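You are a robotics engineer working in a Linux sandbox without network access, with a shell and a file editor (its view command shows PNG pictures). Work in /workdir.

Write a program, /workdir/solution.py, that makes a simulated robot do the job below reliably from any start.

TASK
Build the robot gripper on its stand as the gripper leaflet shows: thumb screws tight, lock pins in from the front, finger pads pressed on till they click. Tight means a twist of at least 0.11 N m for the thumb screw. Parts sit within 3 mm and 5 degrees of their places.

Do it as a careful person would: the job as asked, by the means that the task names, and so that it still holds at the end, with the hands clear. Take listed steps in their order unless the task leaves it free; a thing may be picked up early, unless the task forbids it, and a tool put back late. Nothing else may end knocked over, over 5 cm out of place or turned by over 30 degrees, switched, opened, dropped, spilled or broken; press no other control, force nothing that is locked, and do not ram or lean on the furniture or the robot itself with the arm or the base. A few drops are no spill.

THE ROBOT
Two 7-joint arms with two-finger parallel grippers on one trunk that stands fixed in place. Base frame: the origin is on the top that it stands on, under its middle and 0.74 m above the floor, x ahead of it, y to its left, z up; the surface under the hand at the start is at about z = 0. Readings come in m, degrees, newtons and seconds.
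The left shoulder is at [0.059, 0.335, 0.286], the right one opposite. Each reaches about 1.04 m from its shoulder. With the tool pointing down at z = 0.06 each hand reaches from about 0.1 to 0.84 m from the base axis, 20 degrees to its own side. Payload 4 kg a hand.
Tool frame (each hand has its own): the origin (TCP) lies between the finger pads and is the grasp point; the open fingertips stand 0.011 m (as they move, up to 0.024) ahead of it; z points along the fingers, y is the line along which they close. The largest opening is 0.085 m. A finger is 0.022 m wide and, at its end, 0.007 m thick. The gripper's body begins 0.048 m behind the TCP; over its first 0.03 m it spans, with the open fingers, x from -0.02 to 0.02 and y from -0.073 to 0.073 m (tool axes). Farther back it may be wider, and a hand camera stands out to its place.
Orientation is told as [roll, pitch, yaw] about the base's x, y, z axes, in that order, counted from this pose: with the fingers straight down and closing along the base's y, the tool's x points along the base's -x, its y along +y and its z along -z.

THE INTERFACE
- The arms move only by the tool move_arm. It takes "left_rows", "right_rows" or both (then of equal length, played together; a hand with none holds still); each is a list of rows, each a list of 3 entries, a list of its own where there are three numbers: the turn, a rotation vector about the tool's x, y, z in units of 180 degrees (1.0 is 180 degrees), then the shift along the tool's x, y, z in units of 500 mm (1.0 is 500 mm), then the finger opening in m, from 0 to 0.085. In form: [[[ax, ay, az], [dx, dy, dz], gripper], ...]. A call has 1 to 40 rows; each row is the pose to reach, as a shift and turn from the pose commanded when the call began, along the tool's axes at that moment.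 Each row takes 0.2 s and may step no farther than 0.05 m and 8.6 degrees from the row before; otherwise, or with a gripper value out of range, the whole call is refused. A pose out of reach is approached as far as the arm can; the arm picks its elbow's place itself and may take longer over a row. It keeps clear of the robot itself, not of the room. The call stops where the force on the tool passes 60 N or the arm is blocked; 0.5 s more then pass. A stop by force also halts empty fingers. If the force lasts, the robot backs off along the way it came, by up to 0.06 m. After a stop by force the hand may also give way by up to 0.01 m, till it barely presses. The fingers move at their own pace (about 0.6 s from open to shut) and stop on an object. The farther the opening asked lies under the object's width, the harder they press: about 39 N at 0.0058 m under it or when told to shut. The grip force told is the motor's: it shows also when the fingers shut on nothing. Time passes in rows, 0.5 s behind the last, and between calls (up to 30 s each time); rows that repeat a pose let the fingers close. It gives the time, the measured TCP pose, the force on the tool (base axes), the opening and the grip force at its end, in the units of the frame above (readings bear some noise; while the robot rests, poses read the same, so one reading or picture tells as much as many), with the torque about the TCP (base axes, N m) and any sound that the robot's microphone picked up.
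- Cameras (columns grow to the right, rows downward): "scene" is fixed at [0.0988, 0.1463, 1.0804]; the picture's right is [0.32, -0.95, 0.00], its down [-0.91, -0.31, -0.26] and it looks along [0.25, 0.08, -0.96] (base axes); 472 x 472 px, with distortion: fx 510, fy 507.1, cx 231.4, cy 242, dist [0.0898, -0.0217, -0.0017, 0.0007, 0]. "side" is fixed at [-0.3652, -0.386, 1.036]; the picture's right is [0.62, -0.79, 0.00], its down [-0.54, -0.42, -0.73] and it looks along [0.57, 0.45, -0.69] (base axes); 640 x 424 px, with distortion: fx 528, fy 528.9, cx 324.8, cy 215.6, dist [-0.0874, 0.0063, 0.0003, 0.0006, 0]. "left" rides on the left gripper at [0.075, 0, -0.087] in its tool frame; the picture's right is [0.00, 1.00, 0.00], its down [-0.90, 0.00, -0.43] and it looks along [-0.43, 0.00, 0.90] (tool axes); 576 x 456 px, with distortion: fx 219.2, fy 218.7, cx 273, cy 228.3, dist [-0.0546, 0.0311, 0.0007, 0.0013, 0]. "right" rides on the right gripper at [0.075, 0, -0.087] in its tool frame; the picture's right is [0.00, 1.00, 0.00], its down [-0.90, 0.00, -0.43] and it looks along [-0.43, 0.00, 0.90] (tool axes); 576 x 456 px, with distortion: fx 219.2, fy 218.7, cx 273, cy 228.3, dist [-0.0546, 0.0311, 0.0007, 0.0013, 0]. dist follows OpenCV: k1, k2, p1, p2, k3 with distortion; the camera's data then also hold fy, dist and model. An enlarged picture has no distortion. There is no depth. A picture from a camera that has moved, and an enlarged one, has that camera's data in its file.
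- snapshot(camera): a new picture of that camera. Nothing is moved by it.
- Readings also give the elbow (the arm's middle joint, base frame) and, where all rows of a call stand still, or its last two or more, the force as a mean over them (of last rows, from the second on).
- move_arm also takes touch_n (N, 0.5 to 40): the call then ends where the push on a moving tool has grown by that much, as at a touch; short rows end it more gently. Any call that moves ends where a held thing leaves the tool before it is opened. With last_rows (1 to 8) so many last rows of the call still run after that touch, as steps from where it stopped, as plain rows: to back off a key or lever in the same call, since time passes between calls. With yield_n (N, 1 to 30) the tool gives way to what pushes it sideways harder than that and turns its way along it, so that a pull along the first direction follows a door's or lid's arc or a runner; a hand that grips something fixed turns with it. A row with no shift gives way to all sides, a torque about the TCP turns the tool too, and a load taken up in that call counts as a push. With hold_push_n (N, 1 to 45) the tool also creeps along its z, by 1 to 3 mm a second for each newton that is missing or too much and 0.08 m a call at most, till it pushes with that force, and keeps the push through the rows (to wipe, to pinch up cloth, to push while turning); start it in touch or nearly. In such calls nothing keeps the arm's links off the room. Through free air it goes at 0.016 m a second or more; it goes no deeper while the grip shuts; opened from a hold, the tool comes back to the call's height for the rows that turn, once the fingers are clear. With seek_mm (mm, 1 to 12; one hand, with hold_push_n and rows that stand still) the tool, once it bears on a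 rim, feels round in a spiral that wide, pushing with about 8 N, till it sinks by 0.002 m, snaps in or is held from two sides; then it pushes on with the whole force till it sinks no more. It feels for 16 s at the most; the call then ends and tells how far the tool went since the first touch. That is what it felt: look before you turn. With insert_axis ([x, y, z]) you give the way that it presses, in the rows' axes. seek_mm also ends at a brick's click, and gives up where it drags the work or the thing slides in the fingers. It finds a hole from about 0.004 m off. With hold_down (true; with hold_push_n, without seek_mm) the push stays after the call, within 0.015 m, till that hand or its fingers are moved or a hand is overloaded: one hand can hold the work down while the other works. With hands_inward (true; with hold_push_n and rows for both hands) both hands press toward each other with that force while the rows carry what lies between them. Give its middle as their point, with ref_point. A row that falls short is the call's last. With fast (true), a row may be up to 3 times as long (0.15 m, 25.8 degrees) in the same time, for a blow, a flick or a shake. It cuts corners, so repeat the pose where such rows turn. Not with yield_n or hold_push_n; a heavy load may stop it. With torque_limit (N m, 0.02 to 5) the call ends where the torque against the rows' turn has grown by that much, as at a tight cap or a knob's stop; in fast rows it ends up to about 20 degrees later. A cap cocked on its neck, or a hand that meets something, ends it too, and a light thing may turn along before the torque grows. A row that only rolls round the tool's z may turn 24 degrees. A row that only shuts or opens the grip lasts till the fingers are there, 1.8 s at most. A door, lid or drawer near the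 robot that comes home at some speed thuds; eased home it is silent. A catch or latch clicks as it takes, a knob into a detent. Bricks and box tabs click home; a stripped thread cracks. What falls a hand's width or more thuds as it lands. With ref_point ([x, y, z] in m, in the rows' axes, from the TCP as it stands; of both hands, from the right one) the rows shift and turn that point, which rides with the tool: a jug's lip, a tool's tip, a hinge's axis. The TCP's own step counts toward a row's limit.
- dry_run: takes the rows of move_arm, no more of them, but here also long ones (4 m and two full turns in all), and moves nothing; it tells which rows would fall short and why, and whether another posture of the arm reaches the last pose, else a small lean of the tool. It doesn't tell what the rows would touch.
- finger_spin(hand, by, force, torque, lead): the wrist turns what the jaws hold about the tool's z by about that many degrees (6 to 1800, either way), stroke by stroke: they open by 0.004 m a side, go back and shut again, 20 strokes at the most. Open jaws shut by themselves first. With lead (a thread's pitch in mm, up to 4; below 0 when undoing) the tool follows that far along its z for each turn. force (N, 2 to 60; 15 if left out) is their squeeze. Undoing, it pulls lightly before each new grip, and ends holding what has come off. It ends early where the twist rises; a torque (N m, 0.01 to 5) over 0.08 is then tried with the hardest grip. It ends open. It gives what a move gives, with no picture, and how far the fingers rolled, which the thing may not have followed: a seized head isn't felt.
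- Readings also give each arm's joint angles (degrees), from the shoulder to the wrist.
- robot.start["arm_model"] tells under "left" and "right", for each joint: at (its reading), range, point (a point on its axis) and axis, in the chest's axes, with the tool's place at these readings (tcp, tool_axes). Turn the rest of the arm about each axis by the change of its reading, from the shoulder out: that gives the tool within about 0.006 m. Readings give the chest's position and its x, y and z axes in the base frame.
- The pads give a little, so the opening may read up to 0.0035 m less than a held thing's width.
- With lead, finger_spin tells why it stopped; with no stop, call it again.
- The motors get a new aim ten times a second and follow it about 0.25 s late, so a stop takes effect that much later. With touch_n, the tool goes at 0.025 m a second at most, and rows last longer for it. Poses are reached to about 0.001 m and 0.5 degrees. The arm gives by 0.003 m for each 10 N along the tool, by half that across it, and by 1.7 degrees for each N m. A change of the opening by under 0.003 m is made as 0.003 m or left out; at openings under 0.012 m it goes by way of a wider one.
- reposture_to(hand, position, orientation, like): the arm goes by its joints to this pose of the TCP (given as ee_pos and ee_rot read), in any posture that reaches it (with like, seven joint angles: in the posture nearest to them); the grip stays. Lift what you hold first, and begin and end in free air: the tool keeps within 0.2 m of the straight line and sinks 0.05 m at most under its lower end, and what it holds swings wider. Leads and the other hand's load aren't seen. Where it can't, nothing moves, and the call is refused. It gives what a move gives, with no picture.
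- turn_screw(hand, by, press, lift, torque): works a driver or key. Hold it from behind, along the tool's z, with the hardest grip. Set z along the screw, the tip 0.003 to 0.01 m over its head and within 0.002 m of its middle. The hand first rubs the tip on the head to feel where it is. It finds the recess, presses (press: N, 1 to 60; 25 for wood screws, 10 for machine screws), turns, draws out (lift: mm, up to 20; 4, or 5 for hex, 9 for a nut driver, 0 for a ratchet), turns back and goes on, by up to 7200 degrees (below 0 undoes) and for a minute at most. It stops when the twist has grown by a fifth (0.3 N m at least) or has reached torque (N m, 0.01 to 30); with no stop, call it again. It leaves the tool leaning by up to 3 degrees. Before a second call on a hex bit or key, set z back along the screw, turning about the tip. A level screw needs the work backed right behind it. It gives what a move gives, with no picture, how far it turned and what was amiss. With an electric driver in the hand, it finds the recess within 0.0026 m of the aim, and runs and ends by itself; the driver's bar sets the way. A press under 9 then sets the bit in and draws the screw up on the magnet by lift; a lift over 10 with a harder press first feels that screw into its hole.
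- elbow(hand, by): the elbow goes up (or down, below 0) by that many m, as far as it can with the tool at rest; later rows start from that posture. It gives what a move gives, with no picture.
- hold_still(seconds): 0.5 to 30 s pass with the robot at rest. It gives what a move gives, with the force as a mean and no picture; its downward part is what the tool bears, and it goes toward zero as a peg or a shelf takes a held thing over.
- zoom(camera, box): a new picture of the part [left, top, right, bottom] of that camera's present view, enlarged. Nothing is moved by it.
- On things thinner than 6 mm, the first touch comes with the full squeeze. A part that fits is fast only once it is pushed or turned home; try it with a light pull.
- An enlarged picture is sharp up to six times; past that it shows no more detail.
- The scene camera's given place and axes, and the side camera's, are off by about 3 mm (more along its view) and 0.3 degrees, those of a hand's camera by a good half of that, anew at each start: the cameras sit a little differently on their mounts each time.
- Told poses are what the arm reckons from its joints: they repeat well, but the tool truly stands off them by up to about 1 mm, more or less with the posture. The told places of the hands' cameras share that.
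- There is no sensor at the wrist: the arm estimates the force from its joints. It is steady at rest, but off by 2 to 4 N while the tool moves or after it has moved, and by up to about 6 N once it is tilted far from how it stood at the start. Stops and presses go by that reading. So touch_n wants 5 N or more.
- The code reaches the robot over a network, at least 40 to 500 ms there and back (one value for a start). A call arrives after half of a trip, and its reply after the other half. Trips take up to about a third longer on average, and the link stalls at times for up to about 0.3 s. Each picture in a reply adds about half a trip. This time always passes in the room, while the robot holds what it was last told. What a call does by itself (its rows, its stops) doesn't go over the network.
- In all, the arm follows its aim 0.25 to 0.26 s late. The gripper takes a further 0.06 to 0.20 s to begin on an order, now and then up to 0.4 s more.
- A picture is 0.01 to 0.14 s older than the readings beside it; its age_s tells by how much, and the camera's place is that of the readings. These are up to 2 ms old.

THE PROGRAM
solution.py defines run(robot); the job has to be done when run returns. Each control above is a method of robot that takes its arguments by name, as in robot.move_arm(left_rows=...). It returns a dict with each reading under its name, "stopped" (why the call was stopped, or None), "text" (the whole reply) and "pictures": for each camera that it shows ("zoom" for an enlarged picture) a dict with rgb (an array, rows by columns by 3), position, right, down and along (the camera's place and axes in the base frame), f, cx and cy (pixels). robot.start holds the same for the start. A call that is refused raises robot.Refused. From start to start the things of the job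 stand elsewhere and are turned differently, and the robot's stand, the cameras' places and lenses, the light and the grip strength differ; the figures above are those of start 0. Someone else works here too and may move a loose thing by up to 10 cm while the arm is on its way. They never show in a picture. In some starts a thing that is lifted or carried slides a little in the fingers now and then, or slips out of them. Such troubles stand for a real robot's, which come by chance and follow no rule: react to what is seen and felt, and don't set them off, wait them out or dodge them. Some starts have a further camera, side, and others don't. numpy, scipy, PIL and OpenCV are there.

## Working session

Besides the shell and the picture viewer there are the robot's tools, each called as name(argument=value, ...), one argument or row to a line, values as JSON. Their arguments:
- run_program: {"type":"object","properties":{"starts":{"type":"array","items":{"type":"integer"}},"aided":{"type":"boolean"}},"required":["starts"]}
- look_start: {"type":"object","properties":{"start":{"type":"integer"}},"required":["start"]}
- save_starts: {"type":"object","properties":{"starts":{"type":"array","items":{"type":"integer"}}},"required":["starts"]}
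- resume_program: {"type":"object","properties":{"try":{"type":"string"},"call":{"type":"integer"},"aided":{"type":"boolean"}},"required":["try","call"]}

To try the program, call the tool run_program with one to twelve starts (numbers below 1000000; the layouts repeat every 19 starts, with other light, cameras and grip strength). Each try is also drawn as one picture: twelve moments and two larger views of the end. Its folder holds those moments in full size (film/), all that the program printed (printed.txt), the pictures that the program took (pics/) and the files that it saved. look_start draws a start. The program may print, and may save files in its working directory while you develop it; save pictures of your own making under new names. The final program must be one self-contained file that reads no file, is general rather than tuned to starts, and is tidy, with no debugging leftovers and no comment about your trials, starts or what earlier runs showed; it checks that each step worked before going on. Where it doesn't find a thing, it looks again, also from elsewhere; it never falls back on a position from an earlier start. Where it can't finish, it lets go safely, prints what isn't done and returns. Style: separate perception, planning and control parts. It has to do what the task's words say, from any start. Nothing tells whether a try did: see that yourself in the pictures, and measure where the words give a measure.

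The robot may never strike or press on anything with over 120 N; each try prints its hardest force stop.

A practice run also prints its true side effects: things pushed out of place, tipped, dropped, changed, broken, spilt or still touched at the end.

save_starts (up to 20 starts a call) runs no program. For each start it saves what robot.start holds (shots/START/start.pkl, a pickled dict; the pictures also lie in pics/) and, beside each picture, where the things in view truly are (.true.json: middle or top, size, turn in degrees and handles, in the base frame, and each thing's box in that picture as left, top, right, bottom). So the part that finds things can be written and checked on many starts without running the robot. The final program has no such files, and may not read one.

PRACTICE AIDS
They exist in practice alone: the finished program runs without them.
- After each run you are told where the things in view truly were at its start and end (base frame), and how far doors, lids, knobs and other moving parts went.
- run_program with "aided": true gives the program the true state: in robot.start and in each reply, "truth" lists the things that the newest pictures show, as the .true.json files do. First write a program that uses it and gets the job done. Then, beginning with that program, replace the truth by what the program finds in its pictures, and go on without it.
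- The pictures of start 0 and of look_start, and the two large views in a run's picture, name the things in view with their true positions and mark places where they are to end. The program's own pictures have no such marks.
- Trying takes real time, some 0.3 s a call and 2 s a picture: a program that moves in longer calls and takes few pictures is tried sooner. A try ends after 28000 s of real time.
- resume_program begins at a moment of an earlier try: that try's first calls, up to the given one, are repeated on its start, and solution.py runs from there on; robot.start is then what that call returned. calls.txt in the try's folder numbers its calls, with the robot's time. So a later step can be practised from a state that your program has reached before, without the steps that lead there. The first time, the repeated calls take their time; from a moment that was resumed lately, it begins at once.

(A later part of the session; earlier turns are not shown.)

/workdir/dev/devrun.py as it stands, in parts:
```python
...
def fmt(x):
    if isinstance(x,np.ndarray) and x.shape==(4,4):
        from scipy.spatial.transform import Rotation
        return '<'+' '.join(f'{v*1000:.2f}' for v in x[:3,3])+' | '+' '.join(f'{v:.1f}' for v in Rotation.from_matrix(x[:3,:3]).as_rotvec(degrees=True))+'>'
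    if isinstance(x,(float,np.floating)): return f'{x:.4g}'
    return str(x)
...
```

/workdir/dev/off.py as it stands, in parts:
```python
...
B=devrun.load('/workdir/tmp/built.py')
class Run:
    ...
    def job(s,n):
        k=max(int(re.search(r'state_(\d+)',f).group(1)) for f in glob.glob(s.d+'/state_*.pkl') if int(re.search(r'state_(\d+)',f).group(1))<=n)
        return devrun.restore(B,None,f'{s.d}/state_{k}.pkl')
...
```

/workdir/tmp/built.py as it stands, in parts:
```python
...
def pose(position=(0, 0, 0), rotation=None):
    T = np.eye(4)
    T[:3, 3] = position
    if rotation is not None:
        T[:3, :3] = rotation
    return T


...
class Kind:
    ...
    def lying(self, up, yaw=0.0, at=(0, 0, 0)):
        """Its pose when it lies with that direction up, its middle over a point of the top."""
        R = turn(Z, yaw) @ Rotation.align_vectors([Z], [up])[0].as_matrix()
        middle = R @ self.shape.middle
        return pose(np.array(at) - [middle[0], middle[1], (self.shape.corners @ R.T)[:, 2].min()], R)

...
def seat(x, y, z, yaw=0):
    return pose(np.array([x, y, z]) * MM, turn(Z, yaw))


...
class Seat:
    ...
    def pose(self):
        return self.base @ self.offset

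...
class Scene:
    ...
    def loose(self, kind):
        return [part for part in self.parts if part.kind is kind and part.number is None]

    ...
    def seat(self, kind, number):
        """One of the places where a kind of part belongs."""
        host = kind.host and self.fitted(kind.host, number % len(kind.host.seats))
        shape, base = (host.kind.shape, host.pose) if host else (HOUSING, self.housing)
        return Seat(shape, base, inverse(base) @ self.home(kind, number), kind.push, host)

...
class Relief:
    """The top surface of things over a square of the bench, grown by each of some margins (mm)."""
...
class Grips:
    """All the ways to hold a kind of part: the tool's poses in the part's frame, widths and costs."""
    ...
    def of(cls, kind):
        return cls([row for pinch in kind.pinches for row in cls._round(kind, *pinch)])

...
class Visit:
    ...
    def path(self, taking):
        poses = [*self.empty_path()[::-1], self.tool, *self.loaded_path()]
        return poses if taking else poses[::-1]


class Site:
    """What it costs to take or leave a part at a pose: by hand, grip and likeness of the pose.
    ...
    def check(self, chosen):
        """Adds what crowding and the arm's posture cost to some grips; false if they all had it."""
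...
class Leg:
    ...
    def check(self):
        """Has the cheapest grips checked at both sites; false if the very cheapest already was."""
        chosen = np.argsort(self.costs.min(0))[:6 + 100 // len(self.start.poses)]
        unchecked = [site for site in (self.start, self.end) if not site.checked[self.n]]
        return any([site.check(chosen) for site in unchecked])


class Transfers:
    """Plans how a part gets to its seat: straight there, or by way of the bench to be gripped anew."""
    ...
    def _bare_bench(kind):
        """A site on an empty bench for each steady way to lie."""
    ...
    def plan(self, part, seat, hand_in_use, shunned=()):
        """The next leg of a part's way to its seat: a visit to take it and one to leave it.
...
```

```bash
cd /workdir; cat dev/m31_room.py dev/m32_motion.py; grep -n 'plan thumb' runs/028_start8/log.txt runs/027_start[45]/log.txt runs/031_start3[56]/log.txt runs/034_start6[12]/log.txt
```

```text
from m22_scene import *
from m30_kin import *
# ---8<---
class Trouble(Exception):
    """A step didn't work out; the job looks again and tries anew."""


class Lost(Trouble):
    """A part isn't where it was thought to be."""

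    def __init__(self, part, how):
        super().__init__(f"the {part.kind.name} {how}")
        self.part = part


class Unfinished(Exception):
    """The job can't be finished."""


class Relief:
    """The top surface of things over a square of the bench, grown by each of some margins (mm)."""

    def __init__(self, things, middle, half, cell, margins):
        self.low, self.cell, self.size = np.asarray(middle[:2]) - half, cell, int(2 * half / cell) + 1
        self.margins = np.r_[-1, margins] * MM
        top = np.zeros((self.size, self.size), np.float32)
        for shape, T in things:
            for solid in shape.solids:
                self._draw(top, solid, T)
        reaches = np.round(self.margins[1:] / cell).astype(int)
        self.layers = np.stack([cv2.dilate(top, cv2.getStructuringElement(cv2.MORPH_ELLIPSE, (2 * n + 1,) * 2))
                                + np.float32(margin) for n, margin in zip(reaches, self.margins[1:])], -1)

    def _draw(self, top, solid, T):
        corners = (place(T, solid.corners)[:, :2] - self.low) / self.cell
        first, last = np.clip([corners.min(0), corners.max(0) + 2], 0, self.size).astype(int)
        if (last > first).all():
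            normals = solid.planes[:, :3] @ T[:3, :3].T
            offsets = solid.planes[:, 3] - normals @ T[:3, 3] - 0.4 * self.cell * np.hypot(*normals.T[:2])
            spots = np.moveaxis(np.mgrid[first[0]:last[0], first[1]:last[1]], 0, -1) * self.cell + self.low
            slopes = np.where(np.abs(normals[:, 2]) < 1e-6, 1e-6, normals[:, 2])
            heights = -(spots @ normals[:, :2].T + offsets) / slopes
            upper, lower = heights[..., slopes > 0].min(-1), heights[..., slopes < 0].max(-1)
            part = top[first[0]:last[0], first[1]:last[1]]
            part[:] = np.maximum(part, np.where(upper > lower, upper, 0))

    def gap(self, points):
        """The widest margin that each point keeps (below zero: it is inside a thing)."""
        cells = np.clip((points[..., :2] - self.low) / self.cell + 0.5, 0, self.size - 1).astype(int)
        return self.margins[(points[..., 2:] > self.layers[cells[..., 0], cells[..., 1]]).sum(-1)]


def surface_points(solids, spacing):
    """Points on the edges and faces of solids, about a spacing (mm) apart."""
    points = np.vstack([np.vstack([s.ridges(spacing * MM)[:, :3], s.skin(spacing * MM)[0]]) for s in solids])
    return points[np.unique(np.round(points / (spacing * MM)), axis=0, return_index=True)[1]]


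@functools.lru_cache(maxsize=64)
def hand_points(millimetres, coarse=False):
    """Points on a hand with that opening, and the margin that each has to keep."""
    opening = millimetres * MM
    links = linkage_solids(opening)
    groups = [(pad_solids(opening) + links[:2], 3, 0), (links[2:], 7, 2), (palm_solids(), 16, 7)]
    clouds = [surface_points(solids, 25 if coarse else spacing) for solids, spacing, _ in groups]
    return np.vstack(clouds), np.repeat([margin * MM for *_, margin in groups], [len(c) for c in clouds])


def carried(poses, points):
    """The points as each of many poses places them."""
    return points @ poses[:, :3, :3].swapaxes(1, 2) + poses[:, None, :3, 3]


def robot_stand(shoulders):
    """The robot's own fixed parts: the columns under the shoulders and the camera mast between them."""
    pole = np.vstack([lathe((50, 100), sides=8), lathe((50, 650), at=(-170, 0), sides=8)])
    return Shape([Solid(rod(130, (0, z + 45), (x, y)), "white") for x, y, z in np.array(shoulders) / MM]
                 + [Solid(rod(100, (0, 30)), "dark"), Solid(block((-110, 72), 62, (0, 117)), "dark"),
                    Solid(pole, "dark")])


def surroundings():
    """The bounds of the workplace about the stand: walls behind and to the left, other work to the right."""
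    return Shape([Solid(block((400, 1500), 3000, (0, 2000)), "white"),
                  Solid(block(3000, (600, 1500), (0, 2000)), "white"),
                  Solid(block(3000, (-1500, -560), (0, 200)), "white")])


SURROUNDINGS = surroundings()
LEAFLET_ZONE = Shape([Solid(block((130, 400), 760, (0, 270)), "white")])
from m31_room import *
# ---8<---
CRUISE = 0.22
NOMINAL_MOUNT = pose((0.075, 0, -0.0874), turn(Z, 90) @ turn(X, -25.5))
NO_LOAD = np.zeros((0, 3))


class Motions:
    """Plans how the arms get about in a room; while one works, the other waits high up."""

    WAITING = np.array([0.0, -20, 0, 60, 0, 75, 0])
    LINK, ENOUGH = 0.05, 0.01

    def __init__(self, start):
        chest = pose(start["chest position"], np.array(start["chest axes"]).T)
        self.arms = {hand: Kinematics(start["arm_model"][hand], chest) for hand in HANDS}
        self.stand = robot_stand([arm.shoulder for arm in self.arms.values()])
        self.waiting = {hand: self.links(other_hand(hand), self.WAITING)[0] for hand in HANDS}
        self.furnish(Scene(self.stand))

    def furnish(self, scene, without=()):
        """Takes in what stands in the room; until the leaflet is found, the arms keep off where it may be."""
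        things = scene.things(without)
        if scene.housing is not None:
            about = pose(scene.housing[:3, 3] * [1, 1, 0])
            things += [(SURROUNDINGS, about)] + [(LEAFLET_ZONE, about)] * (scene.leaflet is None)
        self.relief = Relief(things, (0.35, 0.1), 1.15, 5 * MM, (0, 10, 20, 30, 45, 60, 70, 85))

    def links(self, hand, postures):
        """Points along the middle of an arm, from above its shoulder to its fingers."""
        joints, _, tools = self.arms[hand].forward(postures)
        knots = np.concatenate([joints[:, [1, 3, 5]], tools[:, None, :3, 3]], 1)
        stops = np.r_[0.5:1:0.125, 1:2:0.125, 2:3.01:0.125]
        return np.einsum("sk,nkc->nsc", np.maximum(0, 1 - np.abs(stops[:, None] - np.arange(4))), knots)

    def arm_gap(self, hand, postures):
        """How clear each posture keeps the arm of the room, of the other arm and of the space behind."""
        links = self.links(hand, postures)
        other = np.linalg.norm(links[:, :, None] - self.waiting[hand], axis=-1).min((1, 2)) - 0.15
        return np.min([self.relief.gap(links[:, :-4]).min(1) - self.LINK, other, links[..., 0].min(1) + 0.22], 0)

    def hand_gap(self, tools, opening, load=NO_LOAD):
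        points = np.vstack([hand_points(round(opening / MM), True)[0], load])
        return self.relief.gap(carried(tools, points)).min(1)

    def allows(self, hand, posture, T, opening, load):
        """Whether a hand can go from a posture to a pose close by and be clear there."""
        q, reached = self.arms[hand].track([posture], T[None], 5)
        return reached[0] and self.arms[hand].margin(q)[0] > 2 and min(
            self.arm_gap(hand, q)[0], self.hand_gap(T[None], opening, load)[0] - 0.005) >= 0

    def strain(self, hand, tools):
        """A quick guess at the cost of the arm's posture for each pose of the tool."""
        arm = self.arms[hand]
        margin = arm.margin(wrap(arm.elbow_up(tools)))
        return np.where(margin < 4, np.inf, self._posture_cost(margin)).min(1, initial=np.inf)

    @staticmethod
    def _posture_cost(margin):
        return np.abs(Kinematics.SWIVELS) / 60 + np.maximum(0, 20 - margin) / 8

    def route(self, hand, poses):
        """The best posture in which to begin a run through poses, and its cost (None: there is none)."""
        arm = self.arms[hand]
        first, reached = (values[0] for values in arm.postures(poses[:1]))
        q, margin, gap = first, arm.margin(first), self.arm_gap(hand, first)
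        for T in poses[1:]:
            if not (reached & (margin > 4)).any():
                return None
            q, fine = arm.track(q, np.tile(T, (len(q), 1, 1)), 4)
            reached, margin = reached & fine, np.minimum(margin, arm.margin(q))
            gap = np.minimum(gap, self.arm_gap(hand, q))
        cost = self._posture_cost(margin) + np.maximum(0, 0.03 - gap) / 0.02
        cost[~reached | (margin < 4) | (gap < self.ENOUGH - 1e-6)] = np.inf
        best = np.argmin(cost)
        return (first[best], cost[best]) if cost[best] < np.inf else None

    def _raised(self, hand, q, height):
        arm = self.arms[hand]
        for _ in range(3):
            lifted, reached = arm.track([q], shifted(arm.forward(q)[2][0], Z * height / 3)[None], 4)
            q = lifted[0] if reached[0] and arm.margin(lifted)[0] > 0 else q
        return q

    @staticmethod
    def sweep(a, b):
        return np.linspace(a, b, 2 + int(np.abs(b - a).max() / 4))

    def _stages(self, hand, a, b):
        """The way between two postures, cut into stretches in which the tool goes nearly straight."""
        path = self.arms[hand].forward(self.sweep(a, b))[2][:, :3, 3]
        straight = np.linspace(path[0], path[-1], len(path))
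        if np.linalg.norm(path - straight, axis=1).max() < 0.14 and path[:, 2].min() > straight[:, 2].min() - 0.03:
            return [b]
        return self._stages(hand, a, (a + b) / 2) + self._stages(hand, (a + b) / 2, b)

    def _usual_ways(self, hand, start, end):
        yield [start, end]
        for height in (0.12, 0.3):
            up, over, down = (self._raised(hand, q, height) for q in (start, (start + end) / 2, end))
            yield from ([start, *stops, end] for stops in ([over], [up], [down], [up, down]))
        middle = np.r_[self.WAITING[:6], (start[6] + end[6]) / 2]
        yield from ([start, middle, end], [start, up, middle, down, end])

    def _detour(self, hand, start, end, clear):
        """A clear way between two postures, found by growing a tree at random from each (None: none is found)."""
        rng, trees = np.random.default_rng(0), ([[start]], [[end]])
        for n in range(2000):
            way, onward = (tree[rng.integers(len(tree))] for tree in (trees[n % 2], trees[1 - n % 2]))
            q = way[-1] + rng.normal(0, 12, 7)
            if self.arms[hand].margin(q) > 2 and clear([way[-1], q]):
                trees[n % 2].append([*way, q])
                if clear([q, onward[-1]]):
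                    return [*way, q, *onward[::-1]][::-1 if n % 2 else 1]
        return None

    def transit(self, hand, start, end, opening, load=NO_LOAD):
        """Postures that lead from one posture to another, clear of everything."""
        def gap(way):
            postures = np.vstack([self.sweep(a, b) for a, b in itertools.pairwise(way)])
            tools = self.arms[hand].forward(postures)[2]
            return np.minimum(self.arm_gap(hand, postures), self.hand_gap(tools, opening, load) - 0.01).min()

        at_ends = min(gap([start, start]), gap([end, end]))
        for wanted in (0.02, 0.01, 0.0):
            def clear(way):
                return gap(way) >= min(wanted, at_ends) - 1e-6

            way = next(filter(clear, self._usual_ways(hand, start, end)), None)
            if way is None and wanted < 0.02:
                way = self._detour(hand, start, end, clear)
            if way:
                return [q for a, b in itertools.pairwise(way) for q in self._stages(hand, a, b)]
        raise Trouble("no clear way for the arm")

    def reach(self, postures, tools):
        """The hand, pose and posture that suit best for coming down to any one of some poses."""
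        routes = [(hand, T, self.route(hand, [cruising(T), T])) for hand in postures for T in tools]
        rated = [(route[1] + np.abs(route[0] - postures[hand]).max() / 60, hand, T, route[0])
                 for hand, T, route in routes if route]
        if not rated:
            raise Trouble("no arm reaches there")
        return min(rated, key=lambda option: option[0])[1:]

    def viewpoint(self, postures, point, sight, distance):
        """A hand, pose and posture from which its camera sees a point along a line of sight.

        postures holds the present posture of each hand that may do it.
        """
        sight, options = unit(sight), []
        level = Rotation.align_vectors([sight], [TOOL_DOWN @ turn(Y, -8) @ Z])[0].as_matrix() @ TOOL_DOWN
        for roll in range(0, 360, 30):
            R = turn(sight, roll) @ level
            T = pose(point - distance * sight - R @ NOMINAL_MOUNT[:3, 3], R)
            if self.hand_gap(T[None], 0.085)[0] >= 0.03:
                options += [(hand, T, self.route(hand, [T])) for hand in postures]
        rated = [(route[1] + np.abs(route[0] - postures[hand]).max() / 60 + angle(T[:3, 2], -Z) / 20,
                  hand, T, route[0]) for hand, T, route in options if route]
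        return min(rated, key=lambda option: option[0])[1:] if rated else None

    def station(self, hands, spot, yaw):
        """A hand, pose and posture from which its camera overlooks the bench about a spot."""
        for height, flip, hand in itertools.product((0.45, 0.39), (0, 180), hands):
            R = turn(Z, yaw + flip) @ TOOL_DOWN
            T = pose(np.r_[spot, height] + 0.055 * R[:, 0] - R @ NOMINAL_MOUNT[:3, 3], R)
            route = self.route(hand, [T]) if self.hand_gap(T[None], 0.085)[0] >= 0.02 else None
            if route:
                return hand, T, route[0]
        return None


def cruising(T):
    return shifted(T, Z * max(0.0, CRUISE - T[2, 3]))


def other_hand(hand):
    return HANDS[1 - HANDS.index(hand)]
runs/028_start8/log.txt:237:== plan thumb screw right w=19.9 tilt 45>45 to=bench grip <0.00 -16.34 12.41 | -35.2 35.2 84.9> 4.1s
runs/028_start8/log.txt:281:== plan thumb screw left w=19.9 tilt 31>60 to=seat grip <0.00 -19.27 32.95 | -90.7 -90.7 -52.4> 2.0s
runs/028_start8/log.txt:370:== plan thumb screw left w=19.9 tilt 0>0 to=seat grip <0.00 0.00 42.35 | 127.3 127.3 0.0> 0.4s
runs/027_start4/log.txt:236:== plan thumb screw left w=19.9 tilt 5>18 to=bench grip <0.00 -21.36 31.75 | -69.3 -69.3 -69.3> 5.2s
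runs/027_start4/log.txt:276:== plan thumb screw left w=19.9 tilt 15>60 to=seat grip <0.00 -19.93 36.79 | -90.7 -90.7 -52.4> 1.1s
runs/027_start4/log.txt:362:== plan thumb screw left w=19.9 tilt 1>0 to=seat grip <0.00 0.00 44.35 | 127.3 127.3 0.0> 0.6s
runs/027_start5/log.txt:273:== plan thumb screw right w=19.9 tilt 0>0 to=seat grip <0.00 0.00 44.35 | 127.3 127.3 0.0> 1.0s
runs/027_start5/log.txt:356:== plan thumb screw left w=19.9 tilt 32>60 to=seat grip <0.00 -21.43 34.20 | -90.7 -90.7 -52.4> 3.6s
runs/031_start35/log.txt:304:== plan thumb screw left w=19.9 tilt 1>0 to=seat grip <0.00 0.00 42.35 | 127.3 127.3 0.0> 0.8s
runs/031_start35/log.txt:386:== plan thumb screw right w=19.9 tilt 6>7 to=seat grip <0.00 -1.89 44.14 | -123.7 -123.7 -7.6> 1.4s
runs/031_start36/log.txt:315:== plan thumb screw left w=19.9 tilt 1>0 to=seat grip <0.00 0.00 42.35 | 127.3 127.3 0.0> 0.9s
runs/031_start36/log.txt:403:== plan thumb screw left w=19.9 tilt 0>0 to=seat grip <0.00 0.00 42.35 | 127.3 127.3 0.0> 0.8s
runs/034_start61/log.txt:380:== plan thumb screw left w=19.9 tilt 2>18 to=bench grip <0.00 -19.86 28.75 | -69.3 -69.3 -69.3> 4.4s
runs/034_start61/log.txt:423:== plan thumb screw left w=19.9 tilt 15>60 to=seat grip <0.00 -17.77 35.54 | -90.7 -90.7 -52.4> 1.8s
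runs/034_start61/log.txt:517:== plan thumb screw left w=19.9 tilt 1>0 to=seat grip <0.00 0.00 42.35 | 127.3 127.3 0.0> 0.7s
runs/034_start62/log.txt:317:== plan thumb screw right w=19.9 tilt 0>0 to=seat grip <0.00 0.00 42.35 | 127.3 127.3 0.0> 0.8s
runs/034_start62/log.txt:406:== plan thumb screw right w=19.9 tilt 30>60 to=seat grip <0.00 -19.27 32.95 | -90.7 -90.7 -52.4> 3.1s
```

```bash
cd /workdir; cat > tmp/s.py <<'E'
import sys; sys.path.insert(0,'/workdir/dev')
from off import *
K=B.SCREW
print([(u.round(2),round(t,1)) for u,t in K.rests])
sites=B.Transfers._bare_bench(K); g=B.Grips.of(K)
print(len(g.costs))
for s in sites: s.check(np.arange(len(g.costs))); print('site up',s.poses[0][2,:3].round(2), np.isfinite(s.cost.min((0,2))).sum())
for i,a in enumerate(sites):
  for j,b in enumerate(sites):
    if i<j:
      c=g.costs+a.cost.min((0,2))+b.cost.min((0,2))
      print(i,j,np.isfinite(c).sum())
      for n in np.argsort(c)[:8]:
        if np.isfinite(c[n]): print('   ',n,fmt(g.tools[n]),round(g.costs[n],2),a.cost.min((0,2))[n].round(2),b.cost.min((0,2))[n].round(2))
E
python tmp/s.py; dev/pic 034_start65 $(awk '/==== thumb screw 0/{on=1} on&&/^#[0-9]+ zoom/{printf "%s,",substr($1,2)}' runs/034_start65/log.txt | cut -d, -f1-12) 4 0.65
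```

```text
[(array([ 0., -0.,  1.]), np.float64(6.6)), (array([-0.,  0., -1.]), np.float64(40.9)), (array([0.99, 0.13, 0.  ]), np.float64(7.5)), (array([0.95, 0.13, 0.29]), np.float64(7.2))]
898
site up [0. 0. 1.] 409
site up [ 0.  0. -1.] 98
site up [0.99 0.13 0.  ] 177
site up [0.95 0.13 0.29] 243
0 1 0
0 2 34
    416 <0.00 -19.27 32.95 | -90.7 -90.7 -52.4> 1.43 8.63 7.27
    426 <0.00 -19.93 36.79 | -90.7 -90.7 -52.4> 1.78 8.63 7.27
    363 <0.00 -18.61 38.88 | -100.8 100.8 41.8> 1.75 9.12 6.91
    362 <0.00 -18.61 38.88 | -100.8 -100.8 -41.8> 1.75 7.08 8.95
    430 <0.00 -21.43 34.20 | -90.7 -90.7 -52.4> 2.38 8.63 6.77
    422 <0.00 -18.43 39.39 | -90.7 -90.7 -52.4> 1.53 8.63 8.27
    349 <0.00 -16.84 37.11 | -100.8 100.8 41.8> 1.0 9.12 8.41
    348 <0.00 -16.84 37.11 | -100.8 -100.8 -41.8> 1.0 7.08 10.45
0 3 102
    408 <0.00 -16.27 38.14 | -90.7 -90.7 -52.4> 0.55 8.63 5.48
    412 <0.00 -17.77 35.54 | -90.7 -90.7 -52.4> 0.93 8.63 5.48
    416 <0.00 -19.27 32.95 | -90.7 -90.7 -52.4> 1.43 8.63 4.98
    358 <0.00 -16.49 41.00 | -100.8 -100.8 -41.8> 1.27 7.08 6.7
    191 <0.00 -14.05 42.55 | -119.3 119.3 15.7> 1.88 5.07 8.11
    426 <0.00 -19.93 36.79 | -90.7 -90.7 -52.4> 1.78 8.63 4.68
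    422 <0.00 -18.43 39.39 | -90.7 -90.7 -52.4> 1.53 8.63 4.98
    269 <0.00 -13.80 40.65 | -110.4 110.4 29.6> 0.9 6.92 7.42
1 2 0
1 3 0
2 3 143
    463 <0.00 -19.34 33.93 | -80.2 80.2 61.5> 1.28 5.39 4.68
    490 <0.00 -19.86 28.75 | -69.3 -69.3 -69.3> 1.72 4.51 5.14
    467 <0.00 -20.12 31.04 | -80.2 80.2 61.5> 1.54 5.39 4.68
    492 <0.00 -19.86 31.75 | -69.3 -69.3 -69.3> 2.0 4.51 5.14
    466 <0.00 -20.12 31.04 | -80.2 -80.2 -61.5> 1.54 5.45 4.68
    506 <0.00 -21.36 31.75 | -69.3 -69.3 -69.3> 2.43 4.51 4.84
    493 <0.00 -19.86 31.75 | -69.3 69.3 69.3> 2.0 4.51 5.32
    471 <0.00 -20.90 28.14 | -80.2 80.2 61.5> 2.27 4.89 4.68
```

View /workdir/tmp/a.png

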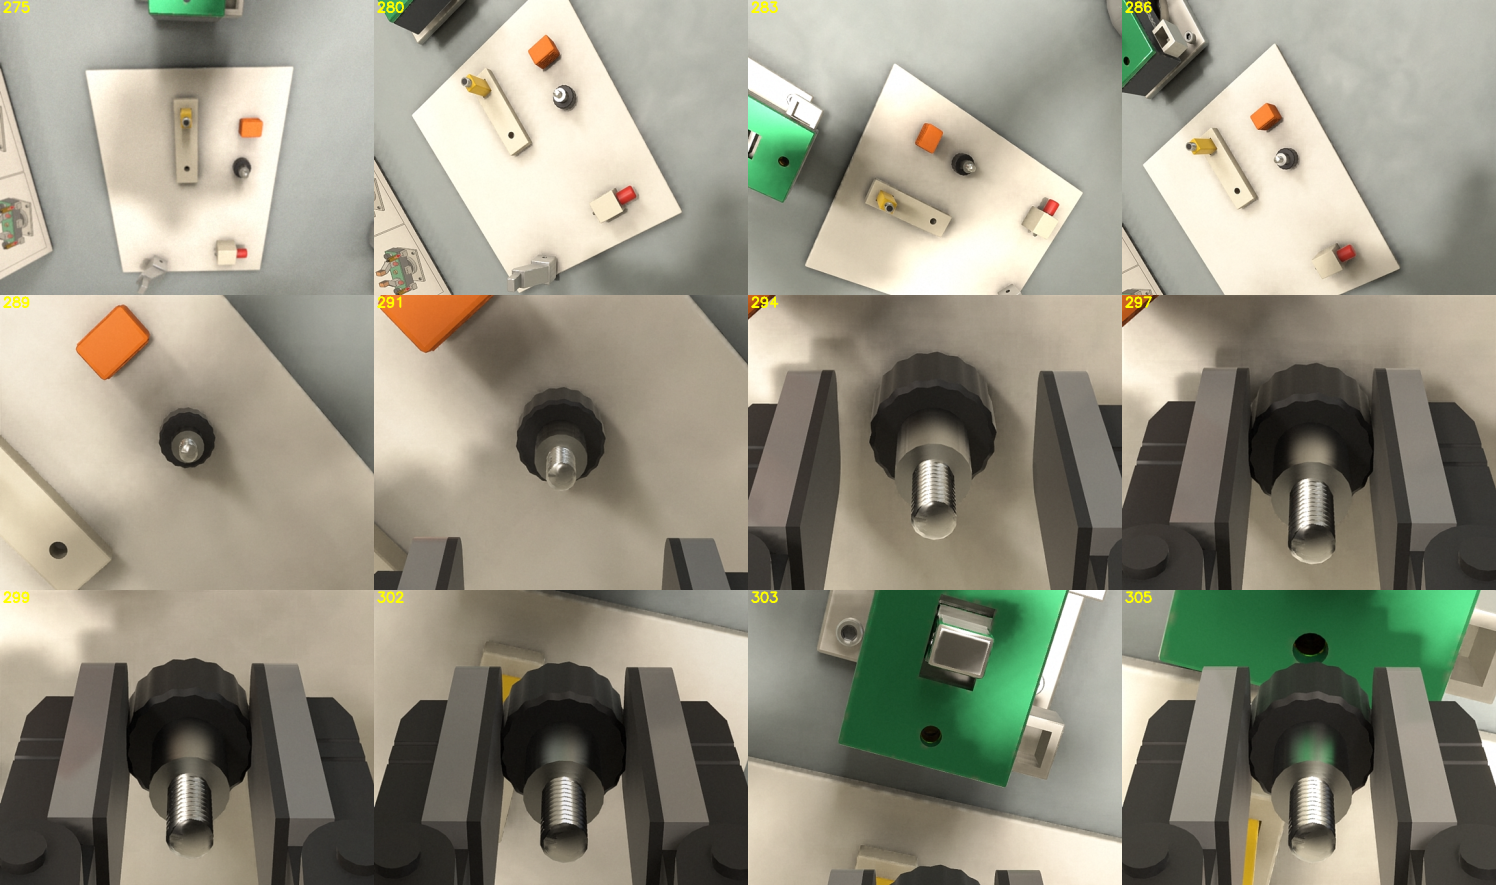

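```bash
cd /workdir; cp -r dev tmp/dev_bak4; cat dev/ed.py; cat > tmp/s.py <<'E'
import sys; sys.path.insert(0,'/workdir/dev')
from off import *
import time
bare=B.Relief([], (0, 0), 0.01, B.MM, B.Site.MARGINS)
names=sys.argv[1:]
for K in B.STEPS:
    if names and K.name.split()[-1] not in names: continue
    g=B.Grips.of(K); al=np.arange(len(g.costs)); stops=B.Transfers._bare_bench(K)
    for s in stops: s.check(al)
    c=lambda s:s.cost.min((0,2))
    seatpose=B.pose((0,0,0.1))@B.pose(rotation=K.seats[0][:3,:3])
    end=B.Site(K,seatpose,bare,[0.02*B.Z],0.005); end.check(al)
    best={s:(g.costs+c(s)+c(end)).min() for s in stops}
    for _ in range(3): best={a:min([best[a]]+[(g.costs+c(a)+c(b)).min()+8+best[b] for b in stops if b is not a]) for a in stops}
    print(K.name,len(al),'grips')
    for up,tips in K.rests:
        out=[]
        for dz in (-1,0,1):
            s=B.Site(K,K.lying(up,at=(0,0,dz*1e-3)),bare,[0.02*B.Z],0.011); s.check(al)
            d=(g.costs+c(s)+c(end)).min(); v=min((g.costs+c(s)+c(b)).min()+8+best[b] for b in stops)
            out.append(f'{d:5.1f}/{v:5.1f}')
        print('   up',up.round(2),f'tips {tips:4.1f}',*out)
E
time python tmp/s.py
```

```text
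"""dev only: small edits"""
import glob
def path(f): return glob.glob(f'/workdir/dev/{f}*.py')[0]
def sub(f,a,b,n=1):
    f=path(f); s=open(f).read(); assert s.count(a)>=1,(f,a); assert n==0 or s.count(a)==1,('many',f,a); open(f,'w').write(s.replace(a,b))
def span(f,a,b,new):
    f=path(f); s=open(f).read(); i=s.index(a); j=s.index(b,i+1) if b else len(s); open(f,'w').write(s[:i]+new+s[j:])
pinion 1036 grips
   up [-0. -0.  1.] tips 56.9   0.7/ 10.5   0.7/ 10.5   0.7/ 10.5
   up [-0. -0. -1.] tips 22.2   inf/  inf   inf/  inf   inf/  inf
   up [ 0.97  0.26 -0.  ] tips  9.7  11.6/ 22.5  11.1/ 22.1  10.6/ 22.1
   up [ 0.86  0.23 -0.46] tips  9.1  16.0/  inf  15.0/  inf  14.7/  inf
   up [ 1. -0.  0.] tips  2.3   9.0/ 20.6   9.0/ 20.4   8.7/ 19.9
rack 1932 grips
   up [0. 0. 1.] tips 52.4   0.1/  9.3   0.1/  9.3   0.1/  9.3
   up [-0.    0.87 -0.49] tips 23.3  12.9/ 24.4  12.9/ 24.4  12.7/ 24.4
   up [-0.39 -0.   -0.92] tips  7.9   inf/  inf   inf/  inf   inf/  inf
   up [-0.  1. -0.] tips  6.2   6.8/ 16.1   6.8/ 16.1   6.8/ 16.1
   up [-0.35 -0.94  0.  ] tips  5.8   9.3/ 18.5   8.8/ 18.0   8.8/ 18.0
   up [1. 0. 0.] tips  3.7   8.3/ 17.5   8.3/ 17.5   8.0/ 17.2
cover 2478 grips
   up [0. 0. 1.] tips 85.0  13.3/ 33.7  10.0/ 30.5   6.8/ 29.5
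   up [ 0.  0. -1.] tips 84.9   inf/  inf   inf/  inf   inf/  inf
   up [-0.  1. -0.] tips  5.0   inf/  inf   inf/  inf   inf/  inf
thumb screw 898 grips
   up [ 0. -0.  1.] tips  6.6   0.3/ 17.6   0.3/ 17.6   0.3/ 17.6
   up [-0.  0. -1.] tips 40.9   inf/  inf   inf/  inf   inf/ 41.7
   up [0.99 0.13 0.  ] tips  7.5   9.3/ 25.9   8.8/ 25.5   8.3/ 25.0
   up [0.95 0.13 0.29] tips  7.2   6.5/ 23.8   6.0/ 23.3   5.5/ 22.8
finger 6292 grips
   up [-0. -0.  1.] tips 12.4   0.0/ 12.9   0.0/ 12.9   0.0/ 12.9
   up [-0.97 -0.    0.23] tips 41.5   5.6/ 15.3   5.3/ 15.3   5.3/ 15.3
   up [ 0.89  0.   -0.45] tips 38.8  11.7/ 21.5  11.4/ 21.5  11.4/ 21.5
   up [-0.   -0.99 -0.13] tips 22.7  10.5/ 23.4  10.5/ 23.4  10.1/ 22.9
   up [-0.    0.99 -0.13] tips 22.5  11.1/ 23.9  10.8/ 23.6  10.1/ 23.0
lock pin 1002 grips
   up [ 0. -0.  1.] tips  2.7   6.5/ 30.9   6.5/ 30.9   6.5/ 30.9
   up [ 0.  0. -1.] tips 21.3   8.6/ 20.9   8.2/ 20.8   7.7/ 20.3
   up [0.99 0.13 0.  ] tips  7.5   7.2/ 29.2   4.0/ 26.0   3.0/ 25.0
   up [ 0.39  0.05 -0.92] tips  2.1   5.5/ 21.6   5.1/ 21.6   4.7/ 21.3
finger pad 3570 grips
   up [0. 0. 1.] tips 32.1   0.3/ 10.3   0.2/ 10.2   0.2/ 10.2
   up [1. 0. 0.] tips 54.5   8.4/ 19.1   8.0/ 19.1   7.7/ 18.8
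   up [ 0.  0. -1.] tips 35.5   inf/ 25.2   inf/ 24.9   inf/ 24.9
   up [-0.  1. -0.] tips 35.1   7.2/ 17.2   7.2/ 17.1   6.9/ 17.1
sensor 2822 grips
   up [0. 0. 1.] tips 12.9   0.0/ 12.7   0.0/ 12.7   0.0/ 12.7
   up [-0.  1. -0.] tips 50.2   9.4/ 22.0   8.8/ 21.2   8.3/ 20.7
   up [1. 0. 0.] tips 39.8   8.8/ 20.6   8.5/ 20.6   8.5/ 20.3
   up [ 0. -0. -1.] tips  7.8   inf/ 27.4   inf/ 27.4   inf/ 27.1
wrist camera 7702 grips
   up [ 0. -1.  0.] tips 43.1   7.2/ 17.1   7.2/ 16.8   6.9/ 16.8
   up [-0.  1. -0.] tips 40.1   7.2/ 17.1   7.1/ 16.8   6.9/ 16.8
   up [-1.  0. -0.] tips 22.2   7.4/ 17.5   7.4/ 17.5   7.4/ 17.5
   up [1. 0. 0.] tips 21.8   7.3/ 17.7   7.3/ 17.7   7.3/ 17.7
   up [ 0.  0. -1.] tips 20.9   inf/ 24.7   inf/ 24.7   inf/ 24.7
   up [-0.78 -0.    0.63] tips 15.3   3.3/ 16.3   3.2/ 16.3   3.2/ 16.3
   up [ 0.78 -0.    0.63] tips 14.7   3.3/ 16.5   3.3/ 16.5   3.3/ 16.5
real	4m11.727s
user	4m11.382s
sys	0m0.107s
```

```bash
cd /workdir; sed -n '/^#352/,/^#372/p' runs/034_start65/log.txt | cut -c1-150; dev/pic 034_start65 354,357,362,365,369,371 3 0.7
```

```text
#352 move l n7 d8.0 g0 touch=5 > 222.9 -12.4 24.9 | 0.2 -45.0 89.8 F 2.2 3.4 3.5 w19.9  STOP row 7 touch
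#353 move l n1 d0.0 g31  > 222.9 -12.4 24.8 | 0.2 -45.0 89.8 F 2.0 3.3 2.6 w30.8  
#354 zoom
#355 move l n3 d20.0 g31  > 222.3 -26.8 39.2 | 0.2 -45.0 89.8 F 1.2 3.4 -0.1 w30.8  
#356 move l n1 d40.0 g31  > 222.8 -54.9 67.8 | 0.1 -44.9 89.9 F 1.0 2.6 1.9 w30.8  
#357 zoom
#358 move l n4 d152.7 g31  > 222.4 -55.1 220.2 | 0.2 -44.9 89.9 F 0.5 2.5 1.3 w30.8  
  . screw n=2 e=0.85 p=1.00 s=1.00 by <0.17 -0.43 0.03 | 0.4 -0.1 0.0>
  . screw n=2 e=0.86 p=1.00 s=1.00 by <-0.01 -0.12 -0.05 | 0.0 0.0 -0.2>
  . screw n=1 e=0.86 p=0.96 s=1.00 by <0.07 -0.12 -0.15 | 0.2 0.0 -0.0>
!! Looking again: the thumb screw can't be gripped as it seems to lie.
#359 repo l   > 198.9 -8.2 264.7 | -3.4 -11.9 61.0 F 0.9 1.0 0.2 w30.8 q=[79, 15, 3, 99, 10, 73, 40] 
#360 move l n1 d0.0 g85  > 199.4 -8.4 264.6 | -3.4 -12.0 61.0 F -0.1 1.7 0.2 w85.1  
#361 zoom
#362 repo l   > 421.1 82.0 509.6 | -23.7 18.5 98.1 F -1.0 0.9 -0.7 w85.1 q=[37, -3, 0, 80, 5, 74, 40] 
#363 repo l   > 398.5 328.8 791.5 | -53.8 44.1 116.8 F 1.1 5.4 -0.6 w85.1 q=[1, -20, 0, 60, 0, 75, 40] 
#364 repo r   > 408.1 -39.2 495.5 | -25.6 0.1 119.3 F -1.6 1.1 2.0 w85.1 q=[36, 2, -8, 75, 7, 78, -105] 
#365 repo r   > 137.9 50.8 246.4 | 19.9 4.9 -148.9 F -0.6 -0.5 -0.1 w85.1 q=[89, 24, -1, 91, 15, 80, -64] 
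#366 move r n1 d0.0 g85  > 138.2 51.0 246.7 | 19.8 4.9 -149.1 F -0.6 -0.4 -0.1 w85.1  
#367 zoom
  * found thumb screw 0.8632 <223.03 4.52 36.56 | -10.6 179.3 -0.2>
== plan thumb screw right w=19.9 tilt 45>45 to=bench grip <0.00 -16.34 12.41 | -35.2 -35.2 -84.9> 0.9s
#368 repo r   > 244.7 -50.1 220.5 | -0.8 -44.6 112.4 F -1.3 1.7 1.5 w85.1 q=[17, 13, 1, 132, -57, 57, -42] 
#369 move r n1 d0.0 g31  > 244.6 -50.0 220.4 | -0.4 -44.8 112.2 F -1.4 1.8 1.1 w31.1  
#370 zoom
  . screw n=1 e=0.82 p=1.00 s=1.00 by <0.69 -1.34 0.64 | 0.0 0.4 0.0>
  . screw n=1 e=0.83 p=1.00 s=1.00 by <0.05 0.17 0.24 | 0.0 0.0 0.0>
  . screw n=1 e=0.83 p=1.00 s=1.00 by <0.02 0.12 0.09 | 0.2 0.0 0.0>
#371 move r n4 d154.3 g31  > 244.0 -51.8 65.7 | -0.2 -45.0 111.9 F -0.6 1.5 -0.2 w31.1  
#372 zoomTraceback (most recent call last):
  File "/workdir/dev/pic", line 10, in <module>
    im=cv2.imread(fs[calls.index(n)]); cv2.putText(im,str(n),(4,18),0,.7,(0,255,255),2); ims.append(cv2.resize(im,None,fx=k,fy=k,interpolation=cv2.INTER_AREA))
                     ~~~~~~~~~~~^^^
ValueError: 362 is not in list
```

View /workdir/tmp/a.png

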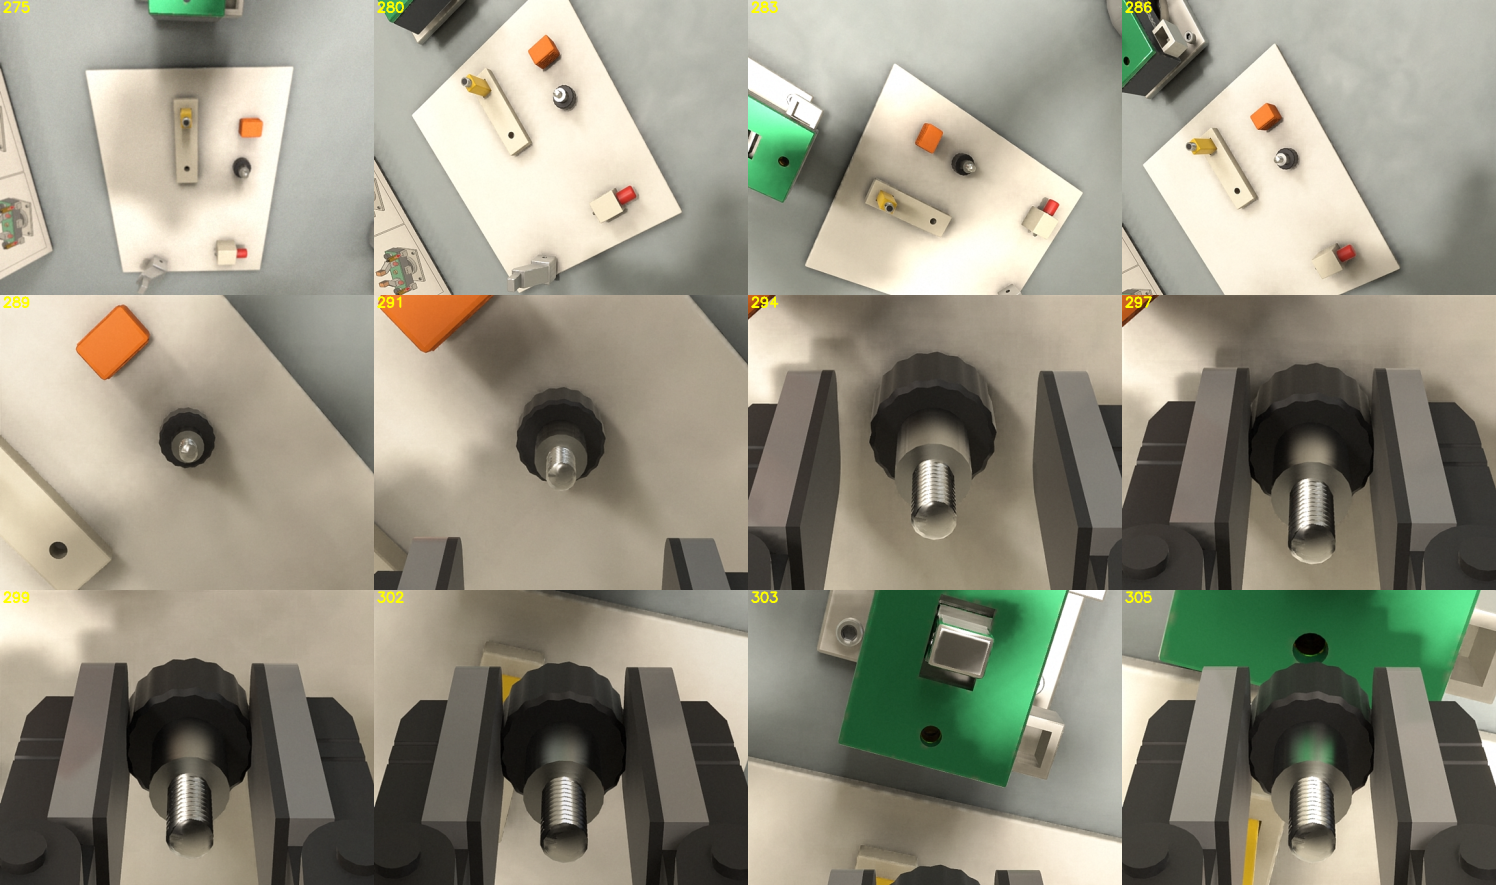

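```bash
cd /workdir; dev/pic 034_start65 354,357,361,367,370,372 3 0.7; cp tmp/a.png tmp/b.png; dev/ov 034_start65 354,357, 2 0.7; python -c "
import cv2,numpy as np
a=cv2.imread('tmp/a.png');b=cv2.imread('tmp/b.png');a=np.pad(a,((0,0),(0,b.shape[1]-a.shape[1]),(0,0)));cv2.imwrite('tmp/a.png',np.vstack([b,a]))"
```

```text
(no output)
```

View /workdir/tmp/a.png

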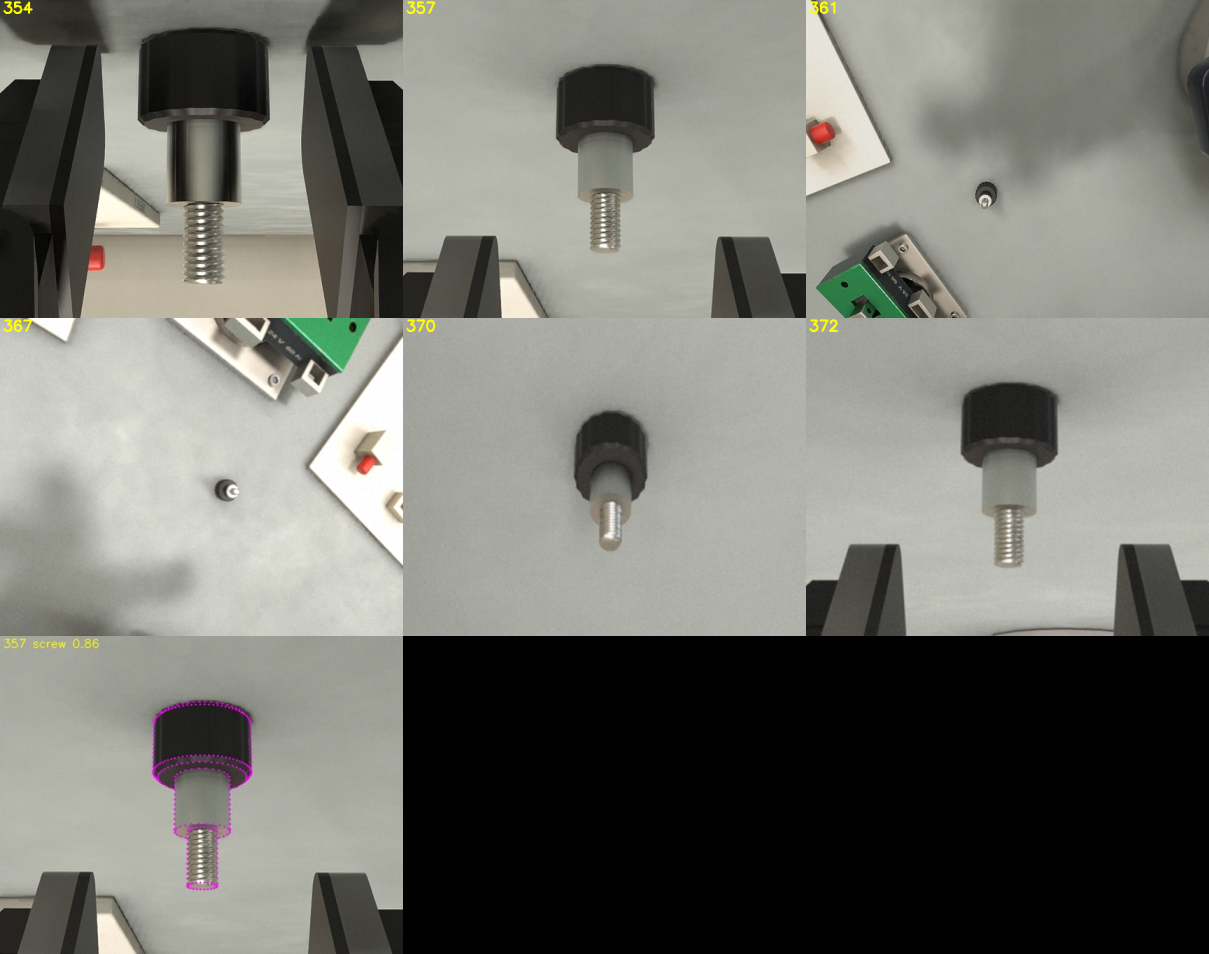

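```bash
cd /workdir; cat > tmp/s2.py <<'E'
import sys; sys.path.insert(0,'/workdir/dev')
from off import *
j=Run('034_start65').job(270); sc=j.scene; K=B.SCREW
p=[q for q in sc.loose(K) if q.pose[2,2]<0][0]
T=B.Transfers
old=T._set_down
def sd(s,part,leg,onward):
    print('leg',leg.cost,leg.n,leg.end.poses[0][2,:3].round(2),'onward',onward.cost,onward.n,onward.end.poses[0][2,:3].round(2),onward.start.checked[onward.n],onward.end.checked[onward.n],fmt(B.Grips.of(K).tools[onward.n]))
    return old(s,part,leg,onward)
T._set_down=sd
for z in (35,36.56,38):
    p.pose=B.pose(np.array([223.03,4.52,z])/1000,B.Rotation.from_rotvec([-10.6,179.3,-0.2],degrees=True).as_matrix())
    try:
        v,w,stop=j.transfers.plan(p,sc.seat(K,0),'left'); print(z,fmt(v.grip),fmt(w.part_pose),w.part_pose[2,:3].round(2))
    except B.Trouble as e: print(z,e)
E
time python tmp/s2.py
```

```text
35 the thumb screw can't be gripped as it seems to lie
leg 17.7047656759283 668 [0.99 0.13 0.  ] onward 13.068121487331421 416 [-0. -0.  1.] True True <0.00 -19.27 32.95 | -90.7 -90.7 -52.4>
36.56 <0.00 -16.34 12.41 | -35.2 -35.2 -84.9> <192.54 -80.49 9.86 | -59.6 -77.7 69.3> [ 0.13 -0.99  0.  ]
leg 16.7052656759283 668 [0.99 0.13 0.  ] onward 13.068121487331421 416 [-0. -0.  1.] True True <0.00 -19.27 32.95 | -90.7 -90.7 -52.4>
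38 <0.00 -16.34 12.41 | -35.2 -35.2 -84.9> <192.54 -80.49 9.86 | -59.6 -77.7 69.3> [ 0.13 -0.99  0.  ]
real	0m7.589s
user	0m7.425s
sys	0m0.104s
```

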